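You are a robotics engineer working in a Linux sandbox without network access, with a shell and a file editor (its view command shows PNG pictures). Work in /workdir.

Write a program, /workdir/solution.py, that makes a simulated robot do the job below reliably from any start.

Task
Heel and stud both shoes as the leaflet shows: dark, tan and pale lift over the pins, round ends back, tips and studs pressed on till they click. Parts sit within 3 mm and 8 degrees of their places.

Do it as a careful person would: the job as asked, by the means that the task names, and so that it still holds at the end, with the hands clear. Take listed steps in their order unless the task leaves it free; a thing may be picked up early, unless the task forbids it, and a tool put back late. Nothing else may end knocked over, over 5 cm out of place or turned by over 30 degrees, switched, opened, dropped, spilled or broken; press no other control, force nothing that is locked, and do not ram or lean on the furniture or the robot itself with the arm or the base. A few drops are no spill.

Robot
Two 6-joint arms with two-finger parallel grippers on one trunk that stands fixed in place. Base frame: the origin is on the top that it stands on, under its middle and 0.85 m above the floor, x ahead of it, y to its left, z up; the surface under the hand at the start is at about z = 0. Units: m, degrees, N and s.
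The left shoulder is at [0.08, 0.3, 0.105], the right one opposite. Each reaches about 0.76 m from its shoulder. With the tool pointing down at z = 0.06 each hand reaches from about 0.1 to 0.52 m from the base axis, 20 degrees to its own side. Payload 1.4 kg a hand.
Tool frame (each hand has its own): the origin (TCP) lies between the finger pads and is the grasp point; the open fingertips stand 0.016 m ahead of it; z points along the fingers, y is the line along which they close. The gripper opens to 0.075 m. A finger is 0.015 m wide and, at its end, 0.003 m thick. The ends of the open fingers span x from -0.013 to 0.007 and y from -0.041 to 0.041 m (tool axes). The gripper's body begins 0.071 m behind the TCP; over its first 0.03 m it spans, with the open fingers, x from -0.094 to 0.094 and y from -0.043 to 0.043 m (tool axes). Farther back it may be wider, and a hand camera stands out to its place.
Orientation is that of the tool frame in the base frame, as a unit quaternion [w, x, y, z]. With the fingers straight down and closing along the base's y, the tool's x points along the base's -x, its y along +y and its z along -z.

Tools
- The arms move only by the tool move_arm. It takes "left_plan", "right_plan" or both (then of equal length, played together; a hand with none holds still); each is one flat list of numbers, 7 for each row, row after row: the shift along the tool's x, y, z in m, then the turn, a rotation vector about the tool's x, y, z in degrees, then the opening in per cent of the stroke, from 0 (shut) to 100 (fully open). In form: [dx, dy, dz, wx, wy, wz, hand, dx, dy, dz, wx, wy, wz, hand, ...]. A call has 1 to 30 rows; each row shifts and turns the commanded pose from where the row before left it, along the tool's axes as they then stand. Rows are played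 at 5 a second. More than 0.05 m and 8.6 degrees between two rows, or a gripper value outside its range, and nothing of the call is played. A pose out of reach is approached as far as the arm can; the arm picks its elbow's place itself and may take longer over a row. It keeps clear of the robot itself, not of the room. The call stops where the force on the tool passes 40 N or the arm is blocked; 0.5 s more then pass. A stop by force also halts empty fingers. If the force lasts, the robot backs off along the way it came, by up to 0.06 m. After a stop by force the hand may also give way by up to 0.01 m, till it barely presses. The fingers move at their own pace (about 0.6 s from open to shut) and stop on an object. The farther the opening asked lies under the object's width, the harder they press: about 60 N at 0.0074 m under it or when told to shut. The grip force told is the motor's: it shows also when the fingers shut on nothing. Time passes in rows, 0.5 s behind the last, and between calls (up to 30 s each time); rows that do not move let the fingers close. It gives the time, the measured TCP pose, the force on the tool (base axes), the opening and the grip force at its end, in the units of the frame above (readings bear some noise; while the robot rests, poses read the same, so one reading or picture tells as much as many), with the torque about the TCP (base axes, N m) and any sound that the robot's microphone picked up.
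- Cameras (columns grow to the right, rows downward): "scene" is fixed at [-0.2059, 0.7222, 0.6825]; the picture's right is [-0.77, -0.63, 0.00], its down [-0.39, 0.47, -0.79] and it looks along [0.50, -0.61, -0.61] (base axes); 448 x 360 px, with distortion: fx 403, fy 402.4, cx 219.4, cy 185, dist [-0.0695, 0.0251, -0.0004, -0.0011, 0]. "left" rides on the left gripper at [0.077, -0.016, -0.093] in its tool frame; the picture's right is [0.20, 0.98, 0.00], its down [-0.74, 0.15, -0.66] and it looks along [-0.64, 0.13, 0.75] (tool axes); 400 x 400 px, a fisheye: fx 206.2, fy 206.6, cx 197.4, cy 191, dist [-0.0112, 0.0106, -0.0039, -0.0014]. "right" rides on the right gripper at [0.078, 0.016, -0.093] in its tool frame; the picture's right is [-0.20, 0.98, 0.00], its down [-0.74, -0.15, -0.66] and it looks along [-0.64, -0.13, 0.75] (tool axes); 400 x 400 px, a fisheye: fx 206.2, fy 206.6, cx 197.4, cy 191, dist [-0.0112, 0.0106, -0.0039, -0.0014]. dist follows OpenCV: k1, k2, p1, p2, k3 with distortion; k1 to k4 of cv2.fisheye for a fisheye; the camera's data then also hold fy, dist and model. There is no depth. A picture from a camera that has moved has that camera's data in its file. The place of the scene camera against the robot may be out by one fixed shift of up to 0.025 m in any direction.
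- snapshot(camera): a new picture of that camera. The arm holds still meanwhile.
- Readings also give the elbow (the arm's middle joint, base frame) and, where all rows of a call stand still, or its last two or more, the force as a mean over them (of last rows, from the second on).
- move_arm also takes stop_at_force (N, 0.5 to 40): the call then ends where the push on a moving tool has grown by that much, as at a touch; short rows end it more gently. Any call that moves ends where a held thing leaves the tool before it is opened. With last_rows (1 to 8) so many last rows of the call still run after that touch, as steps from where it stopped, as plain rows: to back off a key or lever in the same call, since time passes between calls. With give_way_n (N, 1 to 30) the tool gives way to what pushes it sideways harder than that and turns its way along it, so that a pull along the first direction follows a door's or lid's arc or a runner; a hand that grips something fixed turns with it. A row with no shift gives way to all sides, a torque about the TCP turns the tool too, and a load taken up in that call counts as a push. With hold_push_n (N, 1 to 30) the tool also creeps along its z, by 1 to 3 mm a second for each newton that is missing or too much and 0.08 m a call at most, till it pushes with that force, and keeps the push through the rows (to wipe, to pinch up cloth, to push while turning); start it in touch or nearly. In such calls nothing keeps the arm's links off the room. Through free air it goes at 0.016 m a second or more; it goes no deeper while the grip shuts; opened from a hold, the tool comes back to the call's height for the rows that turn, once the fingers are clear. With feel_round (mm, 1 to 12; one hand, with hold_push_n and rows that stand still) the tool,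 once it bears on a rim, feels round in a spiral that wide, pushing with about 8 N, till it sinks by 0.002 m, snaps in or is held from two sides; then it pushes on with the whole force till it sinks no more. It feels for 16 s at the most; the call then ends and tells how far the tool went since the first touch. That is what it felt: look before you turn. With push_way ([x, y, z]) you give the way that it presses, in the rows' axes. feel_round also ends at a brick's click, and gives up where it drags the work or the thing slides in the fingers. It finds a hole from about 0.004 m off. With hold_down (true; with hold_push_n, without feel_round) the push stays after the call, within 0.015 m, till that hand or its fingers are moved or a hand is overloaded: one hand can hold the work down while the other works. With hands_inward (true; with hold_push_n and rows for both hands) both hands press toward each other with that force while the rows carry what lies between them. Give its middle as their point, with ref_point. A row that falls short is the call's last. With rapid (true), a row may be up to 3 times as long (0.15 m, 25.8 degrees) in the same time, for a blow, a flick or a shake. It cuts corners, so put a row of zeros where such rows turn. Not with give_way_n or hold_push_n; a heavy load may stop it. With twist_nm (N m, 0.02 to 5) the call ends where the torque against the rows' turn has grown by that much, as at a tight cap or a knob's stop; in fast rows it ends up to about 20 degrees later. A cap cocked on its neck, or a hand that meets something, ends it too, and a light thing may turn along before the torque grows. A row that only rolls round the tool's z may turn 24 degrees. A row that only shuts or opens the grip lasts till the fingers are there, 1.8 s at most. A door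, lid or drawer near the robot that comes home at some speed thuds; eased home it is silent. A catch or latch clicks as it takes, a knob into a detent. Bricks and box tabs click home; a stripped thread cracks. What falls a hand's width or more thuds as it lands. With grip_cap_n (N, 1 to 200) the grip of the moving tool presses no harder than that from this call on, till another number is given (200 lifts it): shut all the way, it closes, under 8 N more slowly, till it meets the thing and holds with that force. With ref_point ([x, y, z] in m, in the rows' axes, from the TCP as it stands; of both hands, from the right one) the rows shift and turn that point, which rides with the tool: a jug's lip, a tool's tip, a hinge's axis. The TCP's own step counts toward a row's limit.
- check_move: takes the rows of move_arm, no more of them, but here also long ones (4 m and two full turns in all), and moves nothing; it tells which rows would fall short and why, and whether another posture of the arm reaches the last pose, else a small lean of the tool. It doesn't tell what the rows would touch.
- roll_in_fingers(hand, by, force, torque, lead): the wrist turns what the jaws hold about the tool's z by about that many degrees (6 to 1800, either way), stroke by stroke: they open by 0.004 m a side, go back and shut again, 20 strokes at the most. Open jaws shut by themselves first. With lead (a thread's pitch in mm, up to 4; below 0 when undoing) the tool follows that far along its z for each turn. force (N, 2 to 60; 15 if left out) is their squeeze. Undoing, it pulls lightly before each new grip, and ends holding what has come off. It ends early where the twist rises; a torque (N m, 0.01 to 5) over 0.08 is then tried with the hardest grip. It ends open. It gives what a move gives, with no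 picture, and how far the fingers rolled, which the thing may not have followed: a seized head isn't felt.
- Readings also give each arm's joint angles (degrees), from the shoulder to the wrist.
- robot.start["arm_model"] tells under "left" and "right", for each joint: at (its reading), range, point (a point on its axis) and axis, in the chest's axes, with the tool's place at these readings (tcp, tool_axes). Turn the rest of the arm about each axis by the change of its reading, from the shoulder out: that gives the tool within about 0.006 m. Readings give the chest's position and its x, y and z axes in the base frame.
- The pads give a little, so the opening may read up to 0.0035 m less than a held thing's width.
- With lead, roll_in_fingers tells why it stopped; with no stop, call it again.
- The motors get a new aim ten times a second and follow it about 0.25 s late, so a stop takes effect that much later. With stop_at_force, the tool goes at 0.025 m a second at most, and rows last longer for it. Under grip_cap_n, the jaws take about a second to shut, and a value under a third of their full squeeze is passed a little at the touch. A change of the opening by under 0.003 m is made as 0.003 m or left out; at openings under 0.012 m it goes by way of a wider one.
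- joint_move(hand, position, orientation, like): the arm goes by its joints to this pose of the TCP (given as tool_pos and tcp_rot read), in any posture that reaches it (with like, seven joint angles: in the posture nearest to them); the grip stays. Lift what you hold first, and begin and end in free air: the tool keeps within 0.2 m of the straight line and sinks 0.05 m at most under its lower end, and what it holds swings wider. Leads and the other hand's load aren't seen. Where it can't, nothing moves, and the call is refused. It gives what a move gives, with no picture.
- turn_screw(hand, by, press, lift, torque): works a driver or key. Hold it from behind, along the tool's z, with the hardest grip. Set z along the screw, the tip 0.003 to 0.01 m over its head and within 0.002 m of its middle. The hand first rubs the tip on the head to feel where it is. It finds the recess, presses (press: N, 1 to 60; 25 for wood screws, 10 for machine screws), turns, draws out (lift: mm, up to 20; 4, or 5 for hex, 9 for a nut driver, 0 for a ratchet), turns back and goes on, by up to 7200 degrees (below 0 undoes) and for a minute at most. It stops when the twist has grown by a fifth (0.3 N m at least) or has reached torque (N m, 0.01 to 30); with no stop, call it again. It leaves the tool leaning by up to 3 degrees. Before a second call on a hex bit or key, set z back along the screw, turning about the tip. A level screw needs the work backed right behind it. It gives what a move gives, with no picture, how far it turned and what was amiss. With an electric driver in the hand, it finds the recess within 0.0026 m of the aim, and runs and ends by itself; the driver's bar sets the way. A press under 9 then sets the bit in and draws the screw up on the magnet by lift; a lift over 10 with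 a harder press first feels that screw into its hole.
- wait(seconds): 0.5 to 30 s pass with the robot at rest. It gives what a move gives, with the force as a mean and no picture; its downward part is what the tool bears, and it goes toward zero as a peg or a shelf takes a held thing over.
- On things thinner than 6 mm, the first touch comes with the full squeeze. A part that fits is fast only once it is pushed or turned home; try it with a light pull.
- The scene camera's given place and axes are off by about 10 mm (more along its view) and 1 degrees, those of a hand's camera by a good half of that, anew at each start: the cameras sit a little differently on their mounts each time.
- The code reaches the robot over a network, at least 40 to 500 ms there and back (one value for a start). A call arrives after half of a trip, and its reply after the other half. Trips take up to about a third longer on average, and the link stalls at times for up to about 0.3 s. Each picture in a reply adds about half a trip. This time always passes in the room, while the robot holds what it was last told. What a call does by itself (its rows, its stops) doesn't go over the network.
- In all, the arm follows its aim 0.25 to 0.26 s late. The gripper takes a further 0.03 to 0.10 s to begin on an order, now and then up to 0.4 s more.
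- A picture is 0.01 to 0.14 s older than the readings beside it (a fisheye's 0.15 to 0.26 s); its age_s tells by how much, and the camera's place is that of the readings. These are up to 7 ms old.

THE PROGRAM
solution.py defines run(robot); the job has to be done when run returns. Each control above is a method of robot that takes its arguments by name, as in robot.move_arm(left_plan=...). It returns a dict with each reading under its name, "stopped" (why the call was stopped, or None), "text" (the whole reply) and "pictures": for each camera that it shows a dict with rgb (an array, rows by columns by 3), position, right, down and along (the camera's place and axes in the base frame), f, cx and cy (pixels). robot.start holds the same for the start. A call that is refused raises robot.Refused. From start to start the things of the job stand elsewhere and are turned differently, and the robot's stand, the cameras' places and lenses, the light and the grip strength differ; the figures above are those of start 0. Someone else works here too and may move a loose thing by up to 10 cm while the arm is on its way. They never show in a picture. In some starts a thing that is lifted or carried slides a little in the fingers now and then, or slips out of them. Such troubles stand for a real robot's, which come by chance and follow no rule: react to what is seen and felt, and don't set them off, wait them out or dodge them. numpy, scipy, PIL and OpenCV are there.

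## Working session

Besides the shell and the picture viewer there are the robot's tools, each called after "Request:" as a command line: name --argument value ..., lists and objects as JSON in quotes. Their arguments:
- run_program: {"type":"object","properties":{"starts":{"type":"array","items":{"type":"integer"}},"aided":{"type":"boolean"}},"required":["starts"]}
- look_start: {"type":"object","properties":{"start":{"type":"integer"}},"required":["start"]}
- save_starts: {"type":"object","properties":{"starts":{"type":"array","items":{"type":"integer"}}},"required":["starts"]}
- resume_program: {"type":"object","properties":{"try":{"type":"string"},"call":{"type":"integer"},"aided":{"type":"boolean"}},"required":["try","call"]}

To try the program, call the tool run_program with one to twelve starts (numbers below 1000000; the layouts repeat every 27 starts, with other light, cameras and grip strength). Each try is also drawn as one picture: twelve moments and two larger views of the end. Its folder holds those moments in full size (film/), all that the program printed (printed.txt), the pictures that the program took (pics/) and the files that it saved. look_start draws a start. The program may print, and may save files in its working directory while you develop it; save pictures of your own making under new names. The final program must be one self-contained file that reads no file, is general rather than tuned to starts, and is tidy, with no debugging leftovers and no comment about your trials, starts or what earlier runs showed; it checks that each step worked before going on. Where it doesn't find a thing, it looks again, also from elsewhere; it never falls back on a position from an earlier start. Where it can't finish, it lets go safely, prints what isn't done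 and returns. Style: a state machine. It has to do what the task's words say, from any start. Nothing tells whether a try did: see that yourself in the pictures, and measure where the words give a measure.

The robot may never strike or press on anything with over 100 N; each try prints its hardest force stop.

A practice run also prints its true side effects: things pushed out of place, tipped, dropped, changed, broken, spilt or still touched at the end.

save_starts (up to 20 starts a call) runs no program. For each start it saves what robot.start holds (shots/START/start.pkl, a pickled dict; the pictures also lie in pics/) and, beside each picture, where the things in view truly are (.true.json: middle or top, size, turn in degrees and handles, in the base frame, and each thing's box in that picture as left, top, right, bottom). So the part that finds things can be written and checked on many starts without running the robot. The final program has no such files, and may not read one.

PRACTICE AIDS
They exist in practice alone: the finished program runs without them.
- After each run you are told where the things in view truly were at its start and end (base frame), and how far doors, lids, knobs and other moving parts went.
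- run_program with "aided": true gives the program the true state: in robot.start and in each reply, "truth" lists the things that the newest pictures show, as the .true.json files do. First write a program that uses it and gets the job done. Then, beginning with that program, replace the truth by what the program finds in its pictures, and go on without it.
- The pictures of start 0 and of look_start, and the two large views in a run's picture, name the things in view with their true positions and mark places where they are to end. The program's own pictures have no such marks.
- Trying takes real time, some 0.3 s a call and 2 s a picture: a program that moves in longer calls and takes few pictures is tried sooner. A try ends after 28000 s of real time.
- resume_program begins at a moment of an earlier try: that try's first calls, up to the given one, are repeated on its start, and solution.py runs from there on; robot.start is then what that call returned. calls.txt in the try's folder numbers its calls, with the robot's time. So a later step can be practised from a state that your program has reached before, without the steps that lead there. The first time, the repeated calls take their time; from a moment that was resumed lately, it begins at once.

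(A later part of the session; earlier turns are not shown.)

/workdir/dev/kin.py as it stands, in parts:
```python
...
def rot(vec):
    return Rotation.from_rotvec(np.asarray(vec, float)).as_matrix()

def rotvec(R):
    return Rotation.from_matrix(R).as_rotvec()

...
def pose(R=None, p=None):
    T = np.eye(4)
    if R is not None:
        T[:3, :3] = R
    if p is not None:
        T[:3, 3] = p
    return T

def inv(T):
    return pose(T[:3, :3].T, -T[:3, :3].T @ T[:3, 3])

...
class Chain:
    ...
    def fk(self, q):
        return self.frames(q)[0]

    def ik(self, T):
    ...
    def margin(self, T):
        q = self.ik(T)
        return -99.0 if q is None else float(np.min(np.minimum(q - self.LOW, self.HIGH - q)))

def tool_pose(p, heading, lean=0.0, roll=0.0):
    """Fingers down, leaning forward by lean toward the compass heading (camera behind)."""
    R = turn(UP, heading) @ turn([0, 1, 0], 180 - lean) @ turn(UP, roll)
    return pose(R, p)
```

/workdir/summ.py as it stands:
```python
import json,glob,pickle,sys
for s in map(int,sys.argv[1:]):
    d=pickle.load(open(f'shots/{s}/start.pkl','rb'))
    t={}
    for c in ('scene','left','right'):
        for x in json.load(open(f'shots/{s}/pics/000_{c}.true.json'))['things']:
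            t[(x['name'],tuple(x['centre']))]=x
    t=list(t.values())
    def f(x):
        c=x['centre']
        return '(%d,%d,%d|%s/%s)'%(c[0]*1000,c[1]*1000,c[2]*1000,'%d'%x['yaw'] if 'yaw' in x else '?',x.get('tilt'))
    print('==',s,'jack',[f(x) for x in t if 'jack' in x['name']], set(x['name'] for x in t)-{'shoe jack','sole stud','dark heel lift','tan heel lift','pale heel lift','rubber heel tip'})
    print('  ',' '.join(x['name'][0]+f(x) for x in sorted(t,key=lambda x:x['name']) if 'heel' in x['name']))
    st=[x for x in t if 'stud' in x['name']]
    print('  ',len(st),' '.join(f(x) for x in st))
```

```bash
cd /workdir; cat > dev/expl.py <<'E'
import pickle
def quat_R(q): return Rotation.from_quat([q[1],q[2],q[3],q[0]]).as_matrix()
LOG=[]
class Arm:
    def __init__(s,robot,side):
        s.robot,s.side=robot,side; s.ch=Chain(side); s.read(robot.start); s.cmd=s.T.copy(); s.grip=100
        s.cam=inv(s.T)@cam_pose(robot.start['pictures'][side])
    def read(s,r):
        s.r=r; s.T=pose(quat_R(r[s.side+'_tcp_rot']),r[s.side+'_tool_pos'])
        s.q=np.delete(np.array(r[s.side+'_joint angles']),2)
    def rows(s,poses,grip):
        out=[]; c=s.cmd
        for P in poses:
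            D=inv(c)@P; out+=list(D[:3,3])+list(np.degrees(rotvec(D[:3,:3])))+[grip]; c=P
        return [float(x) for x in out]
    def play(s,poses,grip=None,**kw):
        if grip is not None: s.grip=grip
        for i in range(0,len(poses),30):
            r=s.robot.move_arm(**{s.side+'_plan':s.rows(poses[i:i+30],s.grip)},**kw); s.read(r)
            s.cmd=poses[i:i+30][-1].copy()
            e=inv(s.cmd)@s.T
            extra=[l for l in r['text'].split('\n') if not l.startswith(('clock','left_','right_','chest','left joints','right joints'))]
            print(s.side,r['clock'],'err',np.round((s.T-s.cmd)[:3,3]*1000,1),np.round(np.degrees(rotvec(s.T[:3,:3]@s.cmd[:3,:3].T)),1),'F',r[s.side+'_force'],'open',r[s.side+'_opening'],r['stopped'],extra)
            LOG.append(dict(kind='move',side=s.side,cmd=s.cmd.copy(),r={k:v for k,v in r.items() if k not in('pictures',)}))
            if r['stopped']:
                s.cmd=s.T.copy(); return r
        return r
    def joints(s,T,**kw):
        q0,q1=s.ch.ik(s.cmd),s.ch.ik(T)
        assert s.ch.margin(T)>2,(s.ch.margin(T),q1)
        n=1
        while True:
            P=[s.ch.fk(q0+(q1-q0)*k/n) for k in range(n+1)]
            if all(np.linalg.norm((a-b)[:3,3])<0.04 and np.linalg.norm(rotvec(a[:3,:3].T@b[:3,:3]))<np.radians(8) for a,b in zip(P,P[1:])): break
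            n+=1
        return s.play(P[1:],**kw)
    def line(s,T,step=0.03,**kw):
        d=T[:3,3]-s.cmd[:3,3]; w=rotvec(T[:3,:3]@s.cmd[:3,:3].T)
        n=int(max(np.linalg.norm(d)/step,np.degrees(np.linalg.norm(w))/8))+1
        return s.play([pose(rot(w*k/n)@s.cmd[:3,:3],s.cmd[:3,3]+d*k/n) for k in range(1,n+1)],**kw)
    def shift(s,d,**kw):
        return s.line(pose(s.cmd[:3,:3],s.cmd[:3,3]+d),**kw)
    def snap(s,tag=''):
        r=s.robot.snapshot(camera=s.side); p=r['pictures'][s.side]
        LOG.append(dict(kind='pic',tag=tag,side=s.side,pic=p,T=s.T.copy(),q=s.q.copy(),open=s.r[s.side+'_opening'],truth=r.get('truth')))
        return p
    def radial(s,p):
        v=np.array(p)-s.ch.base; return np.degrees(np.arctan2(v[1],v[0]))
    def at(s,p,lean=0,roll=0,dh=0):
        return tool_pose(p,s.radial(p)+dh,lean,roll)
def cam_pose(p):
    R=np.array([p['right'],p['down'],p['along']]).T
    u,_,v=np.linalg.svd(R)
    return pose(u@v,p['position'])
def scene(robot,tag=''):
    r=robot.snapshot(camera='scene'); LOG.append(dict(kind='pic',tag=tag,side='scene',pic=r['pictures']['scene'],truth=r.get('truth')))
def run(robot):
    try: main(robot)
    finally: pickle.dump(LOG,open('log.pkl','wb'))
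E
cat > dev/e1.py <<'E'
def main(robot):
    L,R=Arm(robot,'left'),Arm(robot,'right')
    print(L.cam,R.cam)
    L.snap('start');R.snap('start')
    L.joints(tool_pose([0.36,0.33,0.14],0,35)); L.snap('leaflet')
    L.joints(tool_pose([0.40,0.27,0.11],0,35)); L.snap('leaflet')
    L.joints(tool_pose([0.40,0.38,0.08],0,30)); L.snap('leaflet')
    L.joints(L.at([0.30,0.33,0.22],20)); L.snap('board')
    for p,lean,dh in (([0.24,0.17,0.22],20,0),([0.15,0.14,0.19],15,-25),([0.15,0.11,0.17],25,-20),([0.2,0.08,0.20],20,0),([0.15,-0.03,0.19],20,-12),([0.16,-0.07,0.17],25,-12),([0.3,-0.03,0.19],30,0),([0.33,0.09,0.17],20,0),([0.33,0.15,0.2],20,0)):
        L.joints(L.at(p,lean,0,dh)); L.snap('shoe')
    L.joints(L.at([0.30,0.33,0.22],20))
    R.joints(R.at([0.30,-0.28,0.22],20)); R.snap('studs')
    R.joints(R.at([0.28,-0.28,0.14],0)); R.snap('studs')
    R.joints(R.at([0.26,-0.28,0.06],0)); R.snap('studs')
    R.joints(R.at([0.34,-0.32,0.04],30)); R.snap('studs')
    R.joints(R.at([0.30,-0.28,0.22],20))
    for p,lean,dh in (([0.30,-0.08,0.19],25,0),([0.33,-0.02,0.155],40,0),([0.18,-0.03,0.19],20,10),([0.17,0.1,0.19],35,0),([0.31,0.08,0.19],45,0),([0.33,0.14,0.155],45,0)):
        R.joints(R.at(p,lean,0,dh)); R.snap('shoe')
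    R.joints(R.at([0.28,-0.05,0.25],50))
    L.joints(tool_pose([0.36,0.10,0.22],0,25)); R.snap('fingers'); scene(robot)
    L.play([L.cmd]*4,grip=0); R.snap('fingers'); L.snap('shut')
E
cat > mk.sh <<'E'
#!/bin/bash
cd /workdir; cat dev/kin.py dev/expl.py "$@" > solution.py; python3 -m py_compile solution.py
E
chmod +x mk.sh; ./mk.sh dev/e1.py
```

```text
(no output)
```

Request:
run_program --starts '[0]' --aided true

```text
start 0: the program ran to its end; ended at 57 s after 57 calls; force stops 0; side effects: none; picture: runs/005_start0/film.png
truly, at the start (base frame, m): shoe jack middle [0.235, 0.058, 0.07], turned -90.0 degrees; dark heel lift middle [0.171, 0.415, 0.01], turned -176.0 degrees; tan heel lift middle [0.268, 0.351, 0.013], turned -106.0 degrees; pale heel lift middle [0.395, 0.363, 0.013], turned -90.0 degrees; dark heel lift middle [0.309, 0.268, 0.013], turned -90.0 degrees; tan heel lift middle [0.394, 0.268, 0.013], turned -90.0 degrees; pale heel lift middle [0.228, 0.268, 0.013], turned -90.0 degrees; rubber heel tip middle [0.274, 0.442, 0.013], turned 44.0 degrees; sole stud middle [0.249, -0.22, 0.016], turned -133.0 degrees; sole stud middle [0.148, -0.218, 0.008], turned 173.0 degrees; sole stud middle [0.371, -0.157, 0.008], turned -109.0 degrees; rubber heel tip middle [0.357, 0.458, 0.013], turned -90.0 degrees; sole stud middle [0.364, -0.321, 0.008], turned 48.0 degrees; sole stud middle [0.367, -0.244, 0.008], turned -81.0 degrees; sole stud middle [0.245, -0.403, 0.008], turned -95.0 degrees; sole stud middle [0.331, -0.163, 0.016], turned 159.0 degrees
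truly, at the end (base frame, m): shoe jack middle [0.235, 0.058, 0.07], turned -90.0 degrees; dark heel lift middle [0.171, 0.415, 0.01], turned -176.0 degrees; tan heel lift middle [0.268, 0.351, 0.013], turned -106.0 degrees; pale heel lift middle [0.395, 0.363, 0.013], turned -90.0 degrees; dark heel lift middle [0.309, 0.268, 0.013], turned -90.0 degrees; tan heel lift middle [0.394, 0.268, 0.013], turned -90.0 degrees; pale heel lift middle [0.228, 0.268, 0.013], turned -90.0 degrees; rubber heel tip middle [0.274, 0.442, 0.013], turned 44.0 degrees; sole stud middle [0.249, -0.22, 0.016], turned -133.0 degrees; sole stud middle [0.148, -0.218, 0.008], turned 173.0 degrees; sole stud middle [0.371, -0.157, 0.008], turned -109.0 degrees; rubber heel tip middle [0.357, 0.458, 0.013], turned -90.0 degrees; sole stud middle [0.364, -0.321, 0.008], turned 48.0 degrees; sole stud middle [0.367, -0.244, 0.008], turned -81.0 degrees; sole stud middle [0.245, -0.403, 0.008], turned -95.0 degrees; shoe leaflet middle [0.55, 0.258, 0.133], turned -90.0 degrees
21 -0.09399323]
 [ 0.          0.          0.          1.        ]]
left 2.5 err [-0.7 -0.9 -0.7] [-0.   0.6  0.1] F [4.8, 0.0, 2.8] open 0.0749 None []
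left 4.2 err [-6.4  2.3 -1. ] [-0.   0.8 -0.3] F [-4.1, 2.6, -1.7] open 0.0749 None []
left 5.9 err [-3.4 -0.9 -0.9] [0.2 0.2 0.3] F [-6.2, -3.1, -2.0] open 0.0749 None []
left 8.1 err [-2.4  1.  -7.8] [-0.3  0.7 -0.3] F [-1.1, 2.9, -3.4] open 0.0749 None []
left 10.4 err [ 3.2 -2.5 -0.4] [-0.6 -0.4  0.9] F [4.4, -0.2, 4.4] open 0.0749 None []
left 12.9 err [ 4.5 -1.2  1.6] [-0.1 -0.6  1. ] F [2.3, -0.1, 1.8] open 0.0749 None []
left 14.5 err [3.1 2.  1.5] [ 0.6 -0.4  0.1] F [3.6, -3.3, 3.5] open 0.0749 None []
left 16.4 err [-2.8 -0.3 -1.7] [-0.7  0.  -1.1] F [-4.9, 2.6, -5.2] open 0.0749 None []
left 18.3 err [1.4 7.2 0.4] [ 0.3 -0.1  0.6] F [0.0, 2.6, -1.4] open 0.0749 None []
left 19.9 err [1.8 2.8 6. ] [-0.3 -0.6  0.4] F [0.8, -3.8, 3.7] open 0.0749 None []
left 22.0 err [-4.1  2.3 -1.7] [ 0.4  0.3 -0.9] F [-4.7, 6.9, -5.3] open 0.0749 None []
left 23.9 err [ 2.  -3.9 -3.3] [-0.2  0.2 -0.5] F [4.0, -3.6, 2.8] open 0.0749 None []
left 25.5 err [ 0.6 -3.  -3.8] [-0.   0.1 -0.7] F [1.3, -2.0, 1.1] open 0.0749 None []
left 27.8 err [ 3.  -2.2 -0.7] [ 0.2 -0.2 -0.7] F [3.7, -0.8, 3.8] open 0.0749 None []
right 29.3 err [ 0.3 -0.7  1.2] [ 0.4  0.3 -0.3] F [4.0, 0.0, 4.6] open 0.0749 None []
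right 31.0 err [-1.6 -1.6  4.3] [ 0.4 -0.7 -0.5] F [-0.2, -1.3, 2.7] open 0.0749 None []
right 32.7 err [ 2.6 -0.5  0.4] [ 0.1  0.5 -0.3] F [4.0, -2.4, 1.9] open 0.0749 None []
right 34.6 err [0.9 2.  0.6] [0.2 0.6 0.3] F [1.8, 1.2, 0.4] open 0.0749 None []
right 36.9 err [ 0.4 -0.9 -2.9] [ 0.1 -0.2 -0.1] F [-1.6, -2.0, -4.2] open 0.0749 None []
right 38.9 err [-4.8 -4.5 -0.9] [-0.1  0.4  0. ] F [-3.5, -4.0, -5.2] open 0.0749 None []
right 40.6 err [-0.6 -0.2  4.4] [ 0.4  0.2 -0.1] F [1.7, 0.4, 2.8] open 0.0749 None []
right 42.7 err [ 2.3 -1.5 -2.2] [-0.7  0.1 -0.8] F [-0.2, -0.9, -3.3] open 0.0749 None []
right 44.6 err [-0.6 -7.3 -0.1] [-0.5  0.2  0. ] F [-0.4, -9.2, -5.2] open 0.0749 None []
right 46.5 err [-2.4 -0.   5.8] [ 0.4 -0.1  0.3] F [1.9, 3.6, 4.0] open 0.0749 None []
right 48.1 err [-0.2 -5.6  0.3] [-0.3  0.3 -0.4] F [-4.4, -10.0, -3.8] open 0.0749 None []
right 50.6 err [1.  6.4 1.7] [ 0.4 -0.4  0.9] F [1.8, 2.3, 2.0] open 0.0749 None []
left 53.0 err [-2.   1.6 -0.3] [-0.3  0.3 -0.1] F [-4.8, 5.5, -7.3] open 0.0749 None []
left 55.8 err [-1.2  0.9  0.5] [-0.4 -0.1 -0.2] F [0.4, 0.9, 0.7] open 0.0 None []
```

```bash
cd /workdir; cat > last.sh <<'E'
#!/bin/bash
ls -d /workdir/runs/* | sort -V | tail -${1:-1}
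E
chmod +x last.sh; cut -c1-200 $(./last.sh)/printed.txt
```

```text
[[ 2.03328141e-01 -7.38264935e-01 -6.43134942e-01  7.74640489e-02]
 [ 9.79110641e-01  1.53219966e-01  1.33663735e-01 -1.54520652e-02]
 [-1.38134428e-04 -6.56877864e-01  7.53996985e-01 -9.37162996e-02]
 [ 0.00000000e+00  0.00000000e+00  0.00000000e+00  1.00000000e+00]] [[-0.20262807 -0.73858888 -0.64298392  0.07748478]
 [ 0.97925494 -0.15368253 -0.13206602  0.01521189]
 [-0.0012729  -0.65640547  0.75440721 -0.09399323]
 [ 0.          0.          0.          1.        ]]
left 2.5 err [-0.7 -0.9 -0.7] [-0.   0.6  0.1] F [4.8, 0.0, 2.8] open 0.0749 None []
left 4.2 err [-6.4  2.3 -1. ] [-0.   0.8 -0.3] F [-4.1, 2.6, -1.7] open 0.0749 None []
left 5.9 err [-3.4 -0.9 -0.9] [0.2 0.2 0.3] F [-6.2, -3.1, -2.0] open 0.0749 None []
left 8.1 err [-2.4  1.  -7.8] [-0.3  0.7 -0.3] F [-1.1, 2.9, -3.4] open 0.0749 None []
left 10.4 err [ 3.2 -2.5 -0.4] [-0.6 -0.4  0.9] F [4.4, -0.2, 4.4] open 0.0749 None []
left 12.9 err [ 4.5 -1.2  1.6] [-0.1 -0.6  1. ] F [2.3, -0.1, 1.8] open 0.0749 None []
left 14.5 err [3.1 2.  1.5] [ 0.6 -0.4  0.1] F [3.6, -3.3, 3.5] open 0.0749 None []
left 16.4 err [-2.8 -0.3 -1.7] [-0.7  0.  -1.1] F [-4.9, 2.6, -5.2] open 0.0749 None []
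left 18.3 err [1.4 7.2 0.4] [ 0.3 -0.1  0.6] F [0.0, 2.6, -1.4] open 0.0749 None []
left 19.9 err [1.8 2.8 6. ] [-0.3 -0.6  0.4] F [0.8, -3.8, 3.7] open 0.0749 None []
left 22.0 err [-4.1  2.3 -1.7] [ 0.4  0.3 -0.9] F [-4.7, 6.9, -5.3] open 0.0749 None []
left 23.9 err [ 2.  -3.9 -3.3] [-0.2  0.2 -0.5] F [4.0, -3.6, 2.8] open 0.0749 None []
left 25.5 err [ 0.6 -3.  -3.8] [-0.   0.1 -0.7] F [1.3, -2.0, 1.1] open 0.0749 None []
left 27.8 err [ 3.  -2.2 -0.7] [ 0.2 -0.2 -0.7] F [3.7, -0.8, 3.8] open 0.0749 None []
right 29.3 err [ 0.3 -0.7  1.2] [ 0.4  0.3 -0.3] F [4.0, 0.0, 4.6] open 0.0749 None []
right 31.0 err [-1.6 -1.6  4.3] [ 0.4 -0.7 -0.5] F [-0.2, -1.3, 2.7] open 0.0749 None []
right 32.7 err [ 2.6 -0.5  0.4] [ 0.1  0.5 -0.3] F [4.0, -2.4, 1.9] open 0.0749 None []
right 34.6 err [0.9 2.  0.6] [0.2 0.6 0.3] F [1.8, 1.2, 0.4] open 0.0749 None []
right 36.9 err [ 0.4 -0.9 -2.9] [ 0.1 -0.2 -0.1] F [-1.6, -2.0, -4.2] open 0.0749 None []
right 38.9 err [-4.8 -4.5 -0.9] [-0.1  0.4  0. ] F [-3.5, -4.0, -5.2] open 0.0749 None []
right 40.6 err [-0.6 -0.2  4.4] [ 0.4  0.2 -0.1] F [1.7, 0.4, 2.8] open 0.0749 None []
right 42.7 err [ 2.3 -1.5 -2.2] [-0.7  0.1 -0.8] F [-0.2, -0.9, -3.3] open 0.0749 None []
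right 44.6 err [-0.6 -7.3 -0.1] [-0.5  0.2  0. ] F [-0.4, -9.2, -5.2] open 0.0749 None []
right 46.5 err [-2.4 -0.   5.8] [ 0.4 -0.1  0.3] F [1.9, 3.6, 4.0] open 0.0749 None []
right 48.1 err [-0.2 -5.6  0.3] [-0.3  0.3 -0.4] F [-4.4, -10.0, -3.8] open 0.0749 None []
right 50.6 err [1.  6.4 1.7] [ 0.4 -0.4  0.9] F [1.8, 2.3, 2.0] open 0.0749 None []
left 53.0 err [-2.   1.6 -0.3] [-0.3  0.3 -0.1] F [-4.8, 5.5, -7.3] open 0.0749 None []
left 55.8 err [-1.2  0.9  0.5] [-0.4 -0.1 -0.2] F [0.4, 0.9, 0.7] open 0.0 None []
```

```bash
cd /workdir; cat > sheet.py <<'E'
import sys,pickle,cv2,numpy as np
# usage: sheet.py run scale cols idx...   (idx among pictures in log.pkl)
log=[e for e in pickle.load(open(sys.argv[1]+'/log.pkl','rb')) if e['kind']=='pic']
s=float(sys.argv[2]); cols=int(sys.argv[3]); idx=list(map(int,sys.argv[4:])) or range(len(log))
ims=[]
for i in idx:
    im=cv2.resize(np.ascontiguousarray(log[i]['pic']['rgb'][:,:,::-1]),(int(400*s),int(400*s)),interpolation=cv2.INTER_CUBIC if s>=1 else cv2.INTER_AREA)
    cv2.putText(im,'%d %s %s'%(i,log[i]['side'][0],log[i]['tag']),(3,14),0,0.5,(0,255,255),1); ims.append(im)
while len(ims)%cols: ims.append(ims[0]*0)
cv2.imwrite('/workdir/tmp/a.png',np.vstack([np.hstack(ims[i:i+cols]) for i in range(0,len(ims),cols)]))
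E
python3 sheet.py runs/005_start0 1 5 2 3 4 5 6 7 8 9 10 11 12 13 14 15 16 17 18 19 20 21; cp tmp/a.png tmp/b.png;  python3 sheet.py runs/005_start0 2 2 2 3 4 28
```

```text
(no output)
```

View /workdir/tmp/b.png

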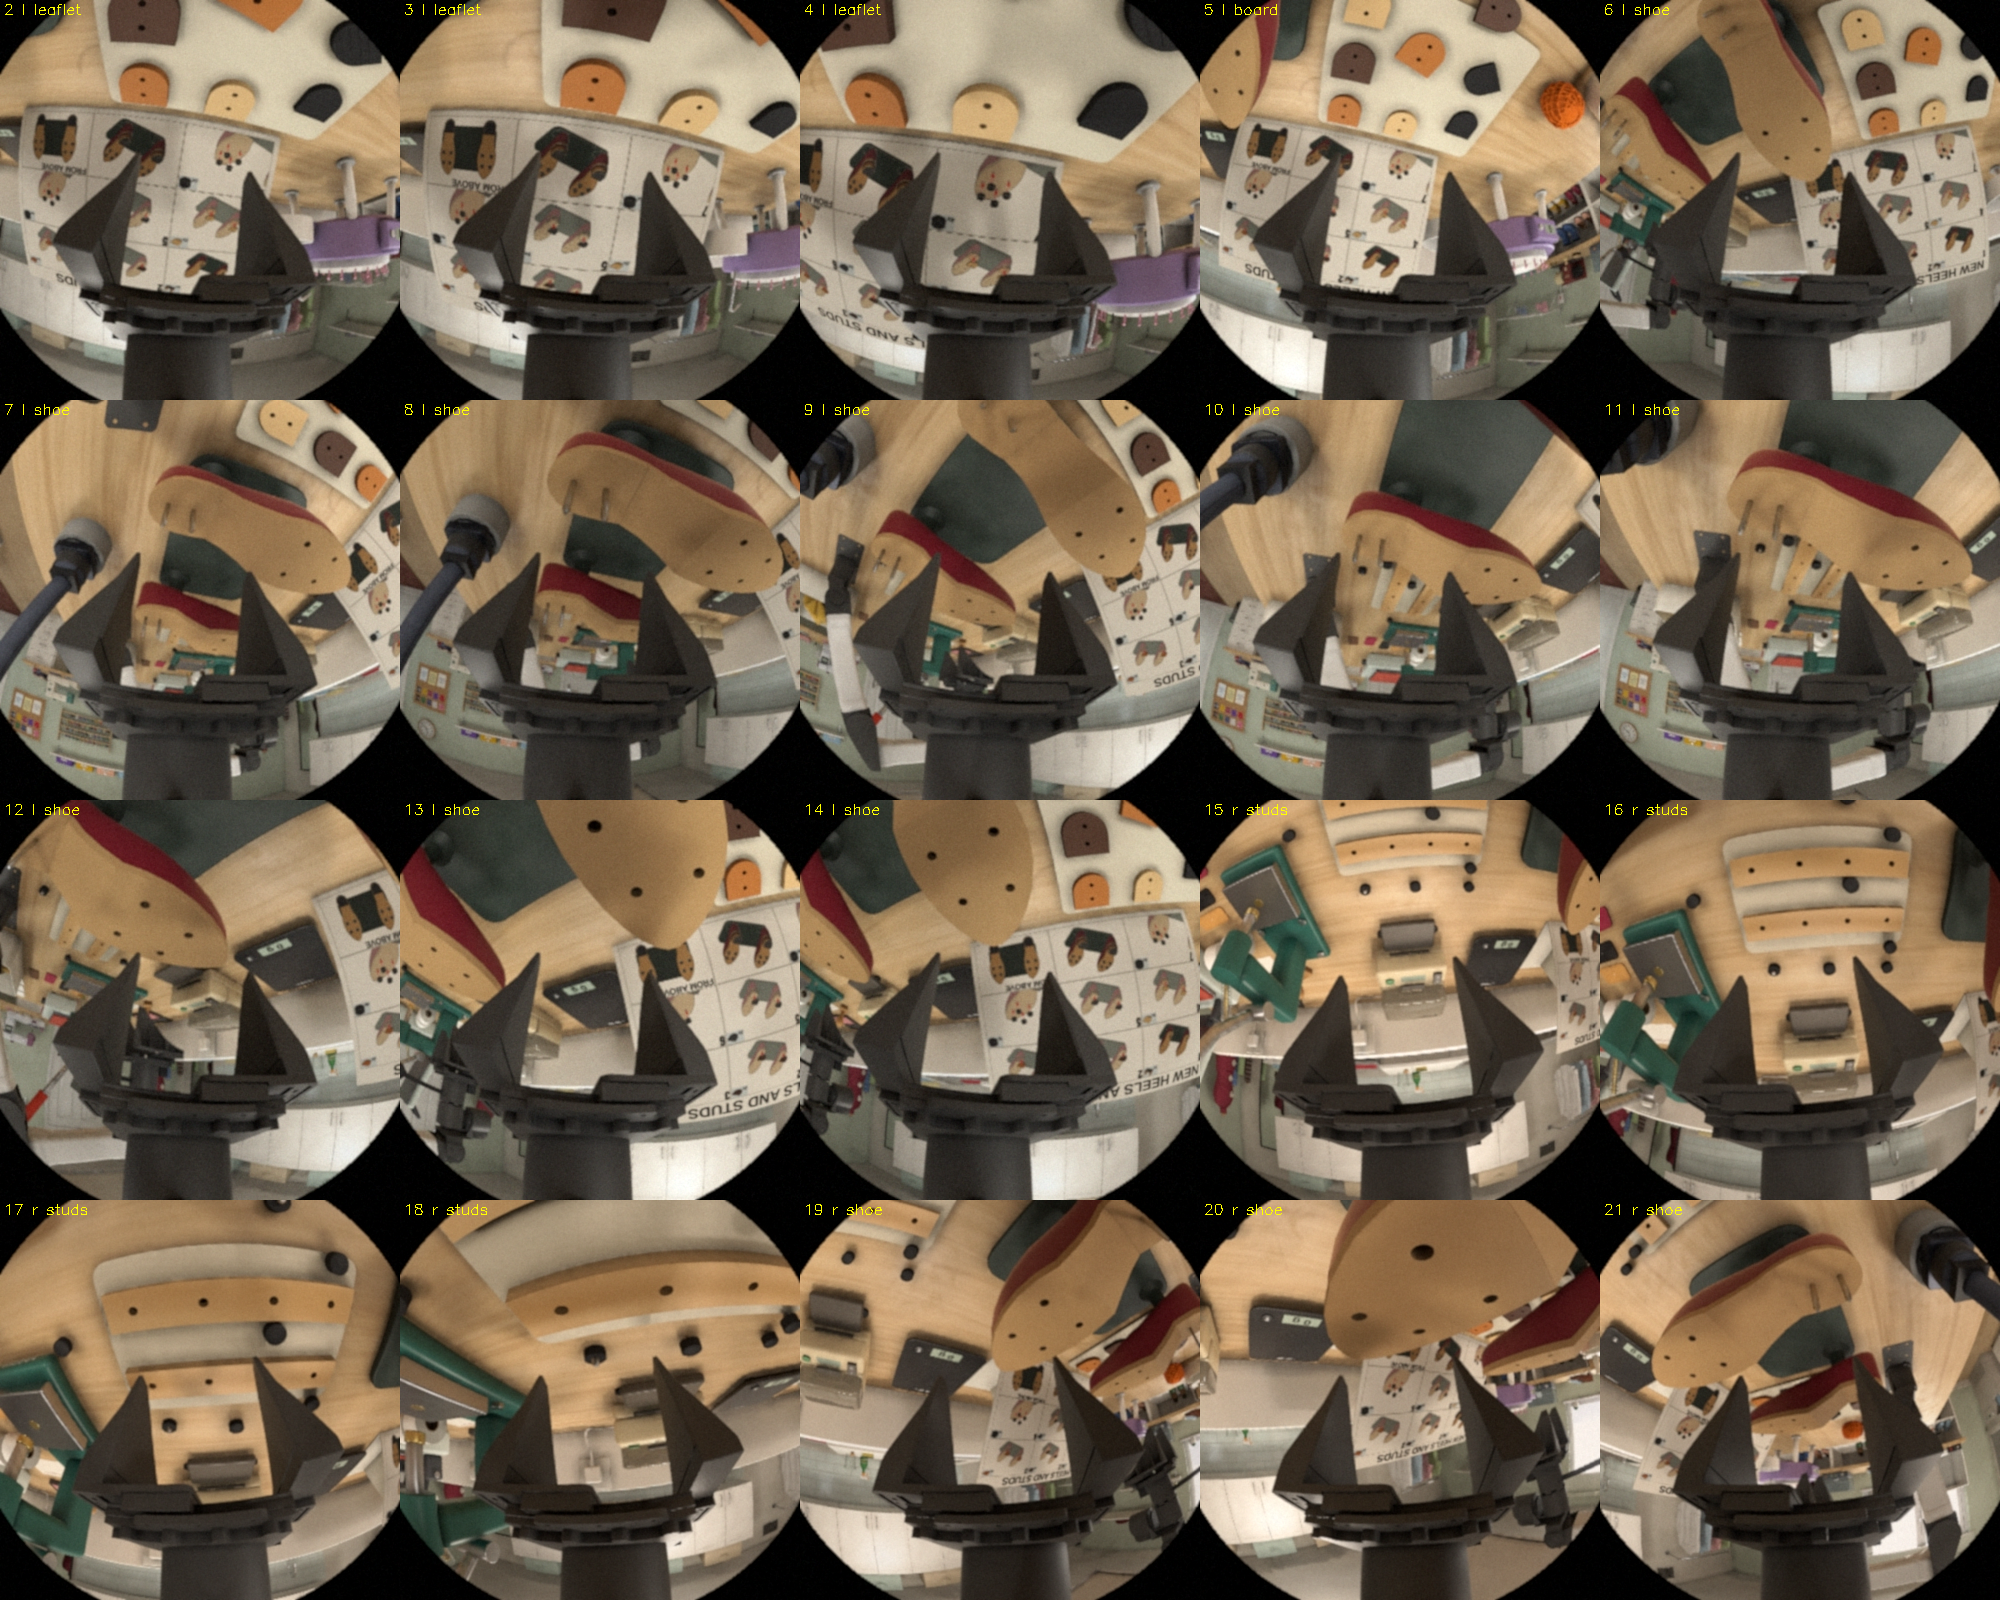

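View /workdir/tmp/a.png

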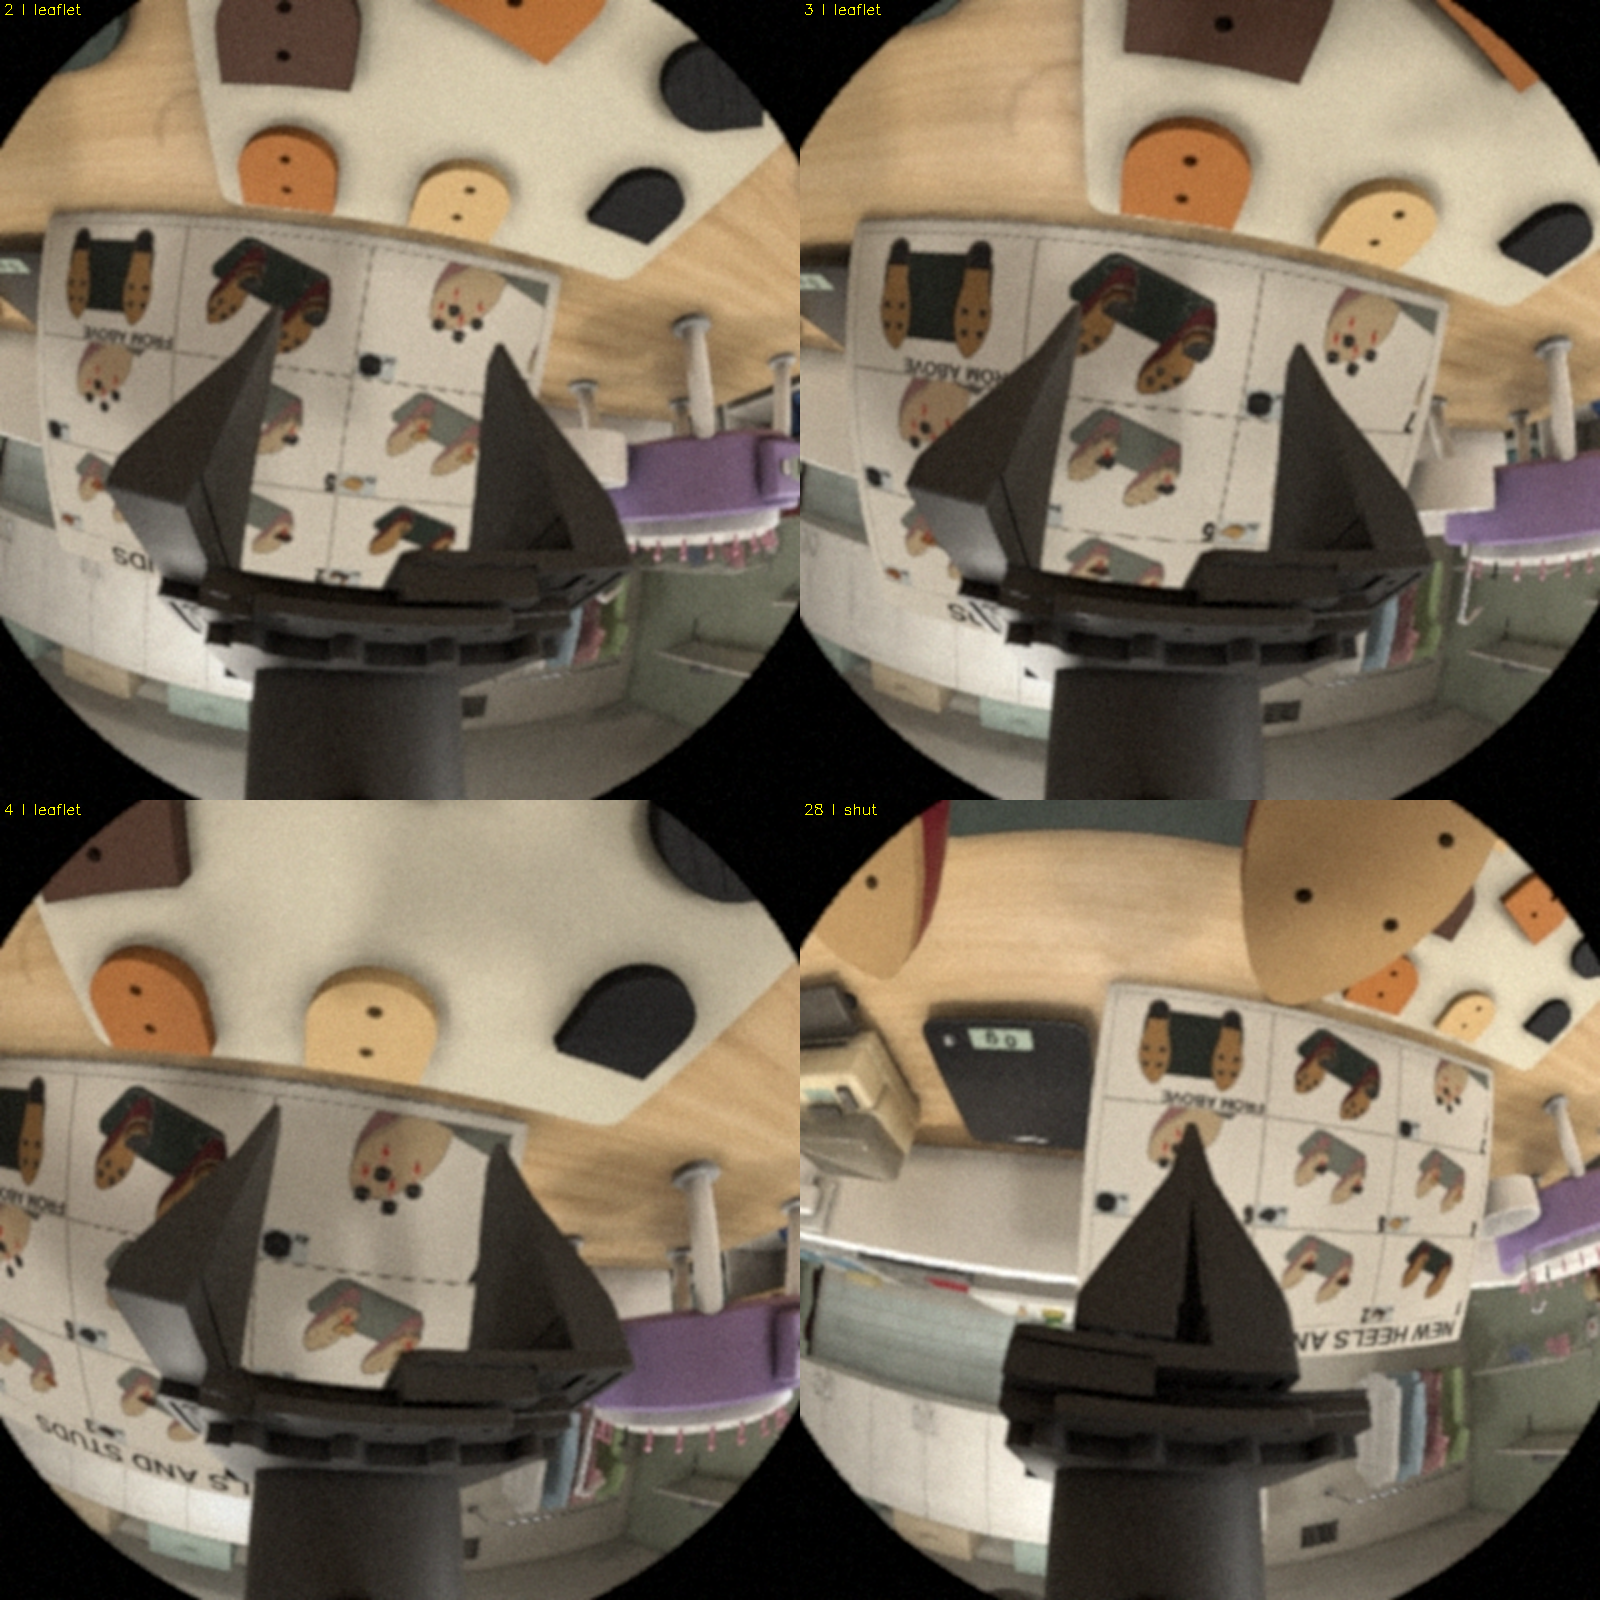

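```bash
cd /workdir; python3 - <<'E'
import pickle,cv2,numpy as np
log=[e for e in pickle.load(open('runs/005_start0/log.pkl','rb')) if e['kind']=='pic']
def crop(i,x0,y0,x1,y1,W=600,rot=False,g=1):
    im=log[i]['pic']['rgb'][y0:y1,x0:x1,::-1]
    im=(255*(im/255.)**g).astype(np.uint8)
    im=cv2.resize(im,(W,W),interpolation=cv2.INTER_CUBIC)
    return im[::-1,::-1] if rot else im
a=np.hstack([crop(25,80,60,330,310,rot=True,g=.6),crop(27,80,60,330,310,rot=True,g=.6),crop(26,140,60,340,260,g=.7)])
b=np.hstack([crop(4,130,140,270,280,rot=True),crop(14,170,130,300,260,rot=True),crop(18,140,90,400,350)])
cv2.imwrite('tmp/a.png',np.vstack([a,b]))
print([t for t in log[-1]['truth'] if 'leaf' in t['name']])
E
```

```text
[{'name': 'shoe leaflet', 'centre': [0.55, 0.258, 0.133], 'size': [0.4, 0.193, 0.265], 'yaw': -90.0, 'tilt': 0, 'foot_top_z': [0.0, 0.265]}]
```

View /workdir/tmp/a.png

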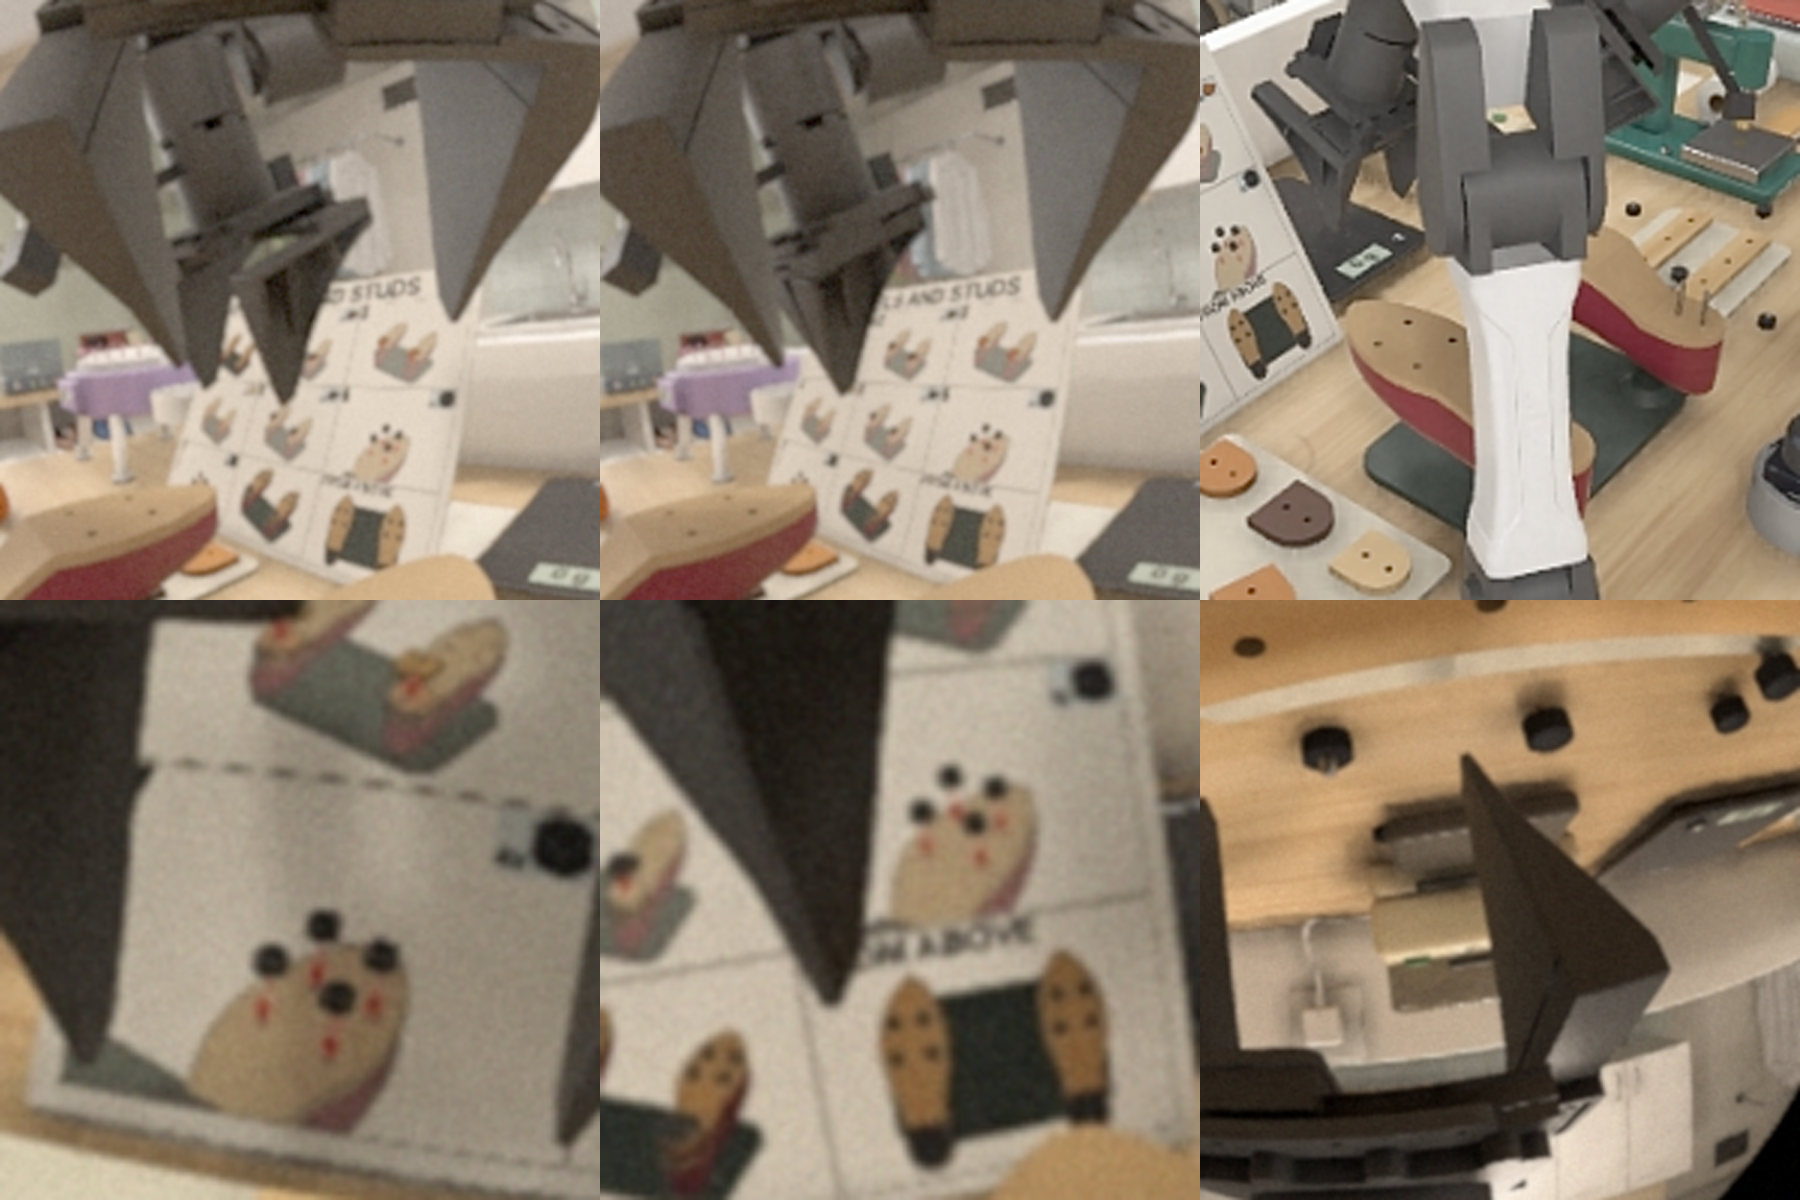

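```bash
cd /workdir
cat > dev/cam.py <<'E'
import cv2

class View:
    """One fisheye picture; T is the camera's pose as read."""
    def __init__(self, pic):
        self.rgb = np.asarray(pic['rgb'])
        self.f = np.array([pic['f'], pic['fy']])
        self.c = np.array([pic['cx'], pic['cy']])
        self.k = np.asarray(pic['dist'], float)
        u, _, v = np.linalg.svd(np.array([pic['right'], pic['down'], pic['along']]).T)
        self.T = pose(u @ v, pic['position'])

    def bend(self, a):
        s, k = a * a, self.k
        return a * (1 + s * (k[0] + s * (k[1] + s * (k[2] + s * k[3]))))

    def project(self, P):
        P = np.asarray(P, float)
        r = np.hypot(P[..., 0], P[..., 1]) + 1e-12
        a = np.arctan2(r, P[..., 2])
        return P[..., :2] * ((self.bend(np.minimum(a, 1.45)) + np.maximum(a - 1.45, 0)) / r)[..., None] * self.f + self.c

    def rays(self, px):
        m = (np.asarray(px, float) - self.c) / self.f
        d = np.linalg.norm(m, axis=-1) + 1e-12
        a = d.copy()
        for _ in range(6):
            a += d - self.bend(a)
        return np.concatenate([m * (np.sin(a) / d)[..., None], np.cos(a)[..., None]], -1)
E
cat > tmp/common.py <<'E'
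import sys,pickle,json,glob
import numpy as np, cv2
from scipy.optimize import least_squares
np.set_printoptions(precision=2,suppress=True,linewidth=170)
exec(open('/workdir/dev/kin.py').read()); exec(open('/workdir/dev/cam.py').read())
def pics(run): return [e for e in pickle.load(open(run+'/log.pkl','rb')) if e['kind']=='pic']
def blobs(v):
    g=v.rgb.astype(np.float32).mean(2)
    g=cv2.GaussianBlur(g,(0,0),0.7)
    bg=cv2.morphologyEx(g,cv2.MORPH_CLOSE,cv2.getStructuringElement(cv2.MORPH_ELLIPSE,(23,23)))
    d=1-g/(bg+1)
    n,lab,st,cen=cv2.connectedComponentsWithStats(((d>0.3)&(bg>45)).astype(np.uint8))
    out=[]
    for i in range(1,n):
        x,y,w,h,a=st[i]
        if a<4 or w>26 or h>22 or a<0.55*w*h or x<4 or y<4 or x+w>395 or y+h>395: continue
        sl=np.s_[y-3:y+h+3,x-3:x+w+3]
        m=cv2.dilate((lab[sl]==i).astype(np.uint8),np.ones((5,5),np.uint8))>0
        ring=g[sl][~m]
        if len(ring)<8 or ring.std()>0.12*ring.mean(): continue
        W=np.clip(1-g[sl]/np.median(ring)-0.08,0,1)*m
        yy,xx=np.mgrid[sl]
        out.append(((W*xx).sum()/W.sum(),(W*yy).sum()/W.sum(),a))
    return np.array(out).reshape(-1,3)
E
cat > tmp/t.py <<'E'
exec(open('tmp/common.py').read())
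P=pics('runs/005_start0')
for i in (6,7,8,9,10,11,12,13,14,19,20,21,22,23,24,28):
    v=View(P[i]['pic']); b=blobs(v); r=v.rays(b[:,:2])@v.T[:3,:3].T; o=v.T[:3,3]
    X=o+r*((0.12-o[2])/r[:,2])[:,None]
    k=(X[:,0]>0.2)&(X[:,0]<0.42)&(X[:,1]>-0.1)&(X[:,1]<0.2)&(r[:,2]<0)
    print(i,P[i]['side'],[tuple(int(a) for a in x[:2]*1000) for x in X[k]])
E
python3 tmp/t.py
```

```text
6 left [(274, 153), (276, 104), (322, 149), (325, 107), (369, -56)]
7 left [(259, 149), (305, 146), (263, 99), (309, 103)]
8 left [(265, 146), (314, 143), (271, 93), (320, 98)]
9 left [(262, 156), (266, 110), (308, 154), (312, 114), (412, 127), (282, -86)]
10 left [(261, -64), (308, -66)]
11 left [(261, -60), (310, -63), (373, -92)]
12 left [(270, -27), (331, 46), (264, -66), (361, 80), (316, -70)]
13 left [(261, 117), (281, 190), (306, 161), (311, 190), (308, 121), (323, 191), (265, -80), (319, -87)]
14 left [(266, 161), (267, 114), (312, 158), (314, 117), (271, -79), (323, -87)]
19 right [(269, -50), (271, -2), (315, -49), (316, -8)]
20 right [(268, -47), (270, 9), (323, -45), (325, 1), (398, 70)]
21 right [(270, -59), (316, -57), (272, -12), (317, -18)]
22 right [(271, 32), (282, 159)]
23 right [(273, 177), (324, 176)]
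24 right [(342, 62), (342, 67), (354, 70), (355, 91), (386, 94)]
28 left [(265, 163), (318, -64), (311, 124), (310, 162), (322, 176), (332, 175), (371, 87), (351, 160), (346, 176)]<string>:23: RuntimeWarning: invalid value encountered in scalar divide
```

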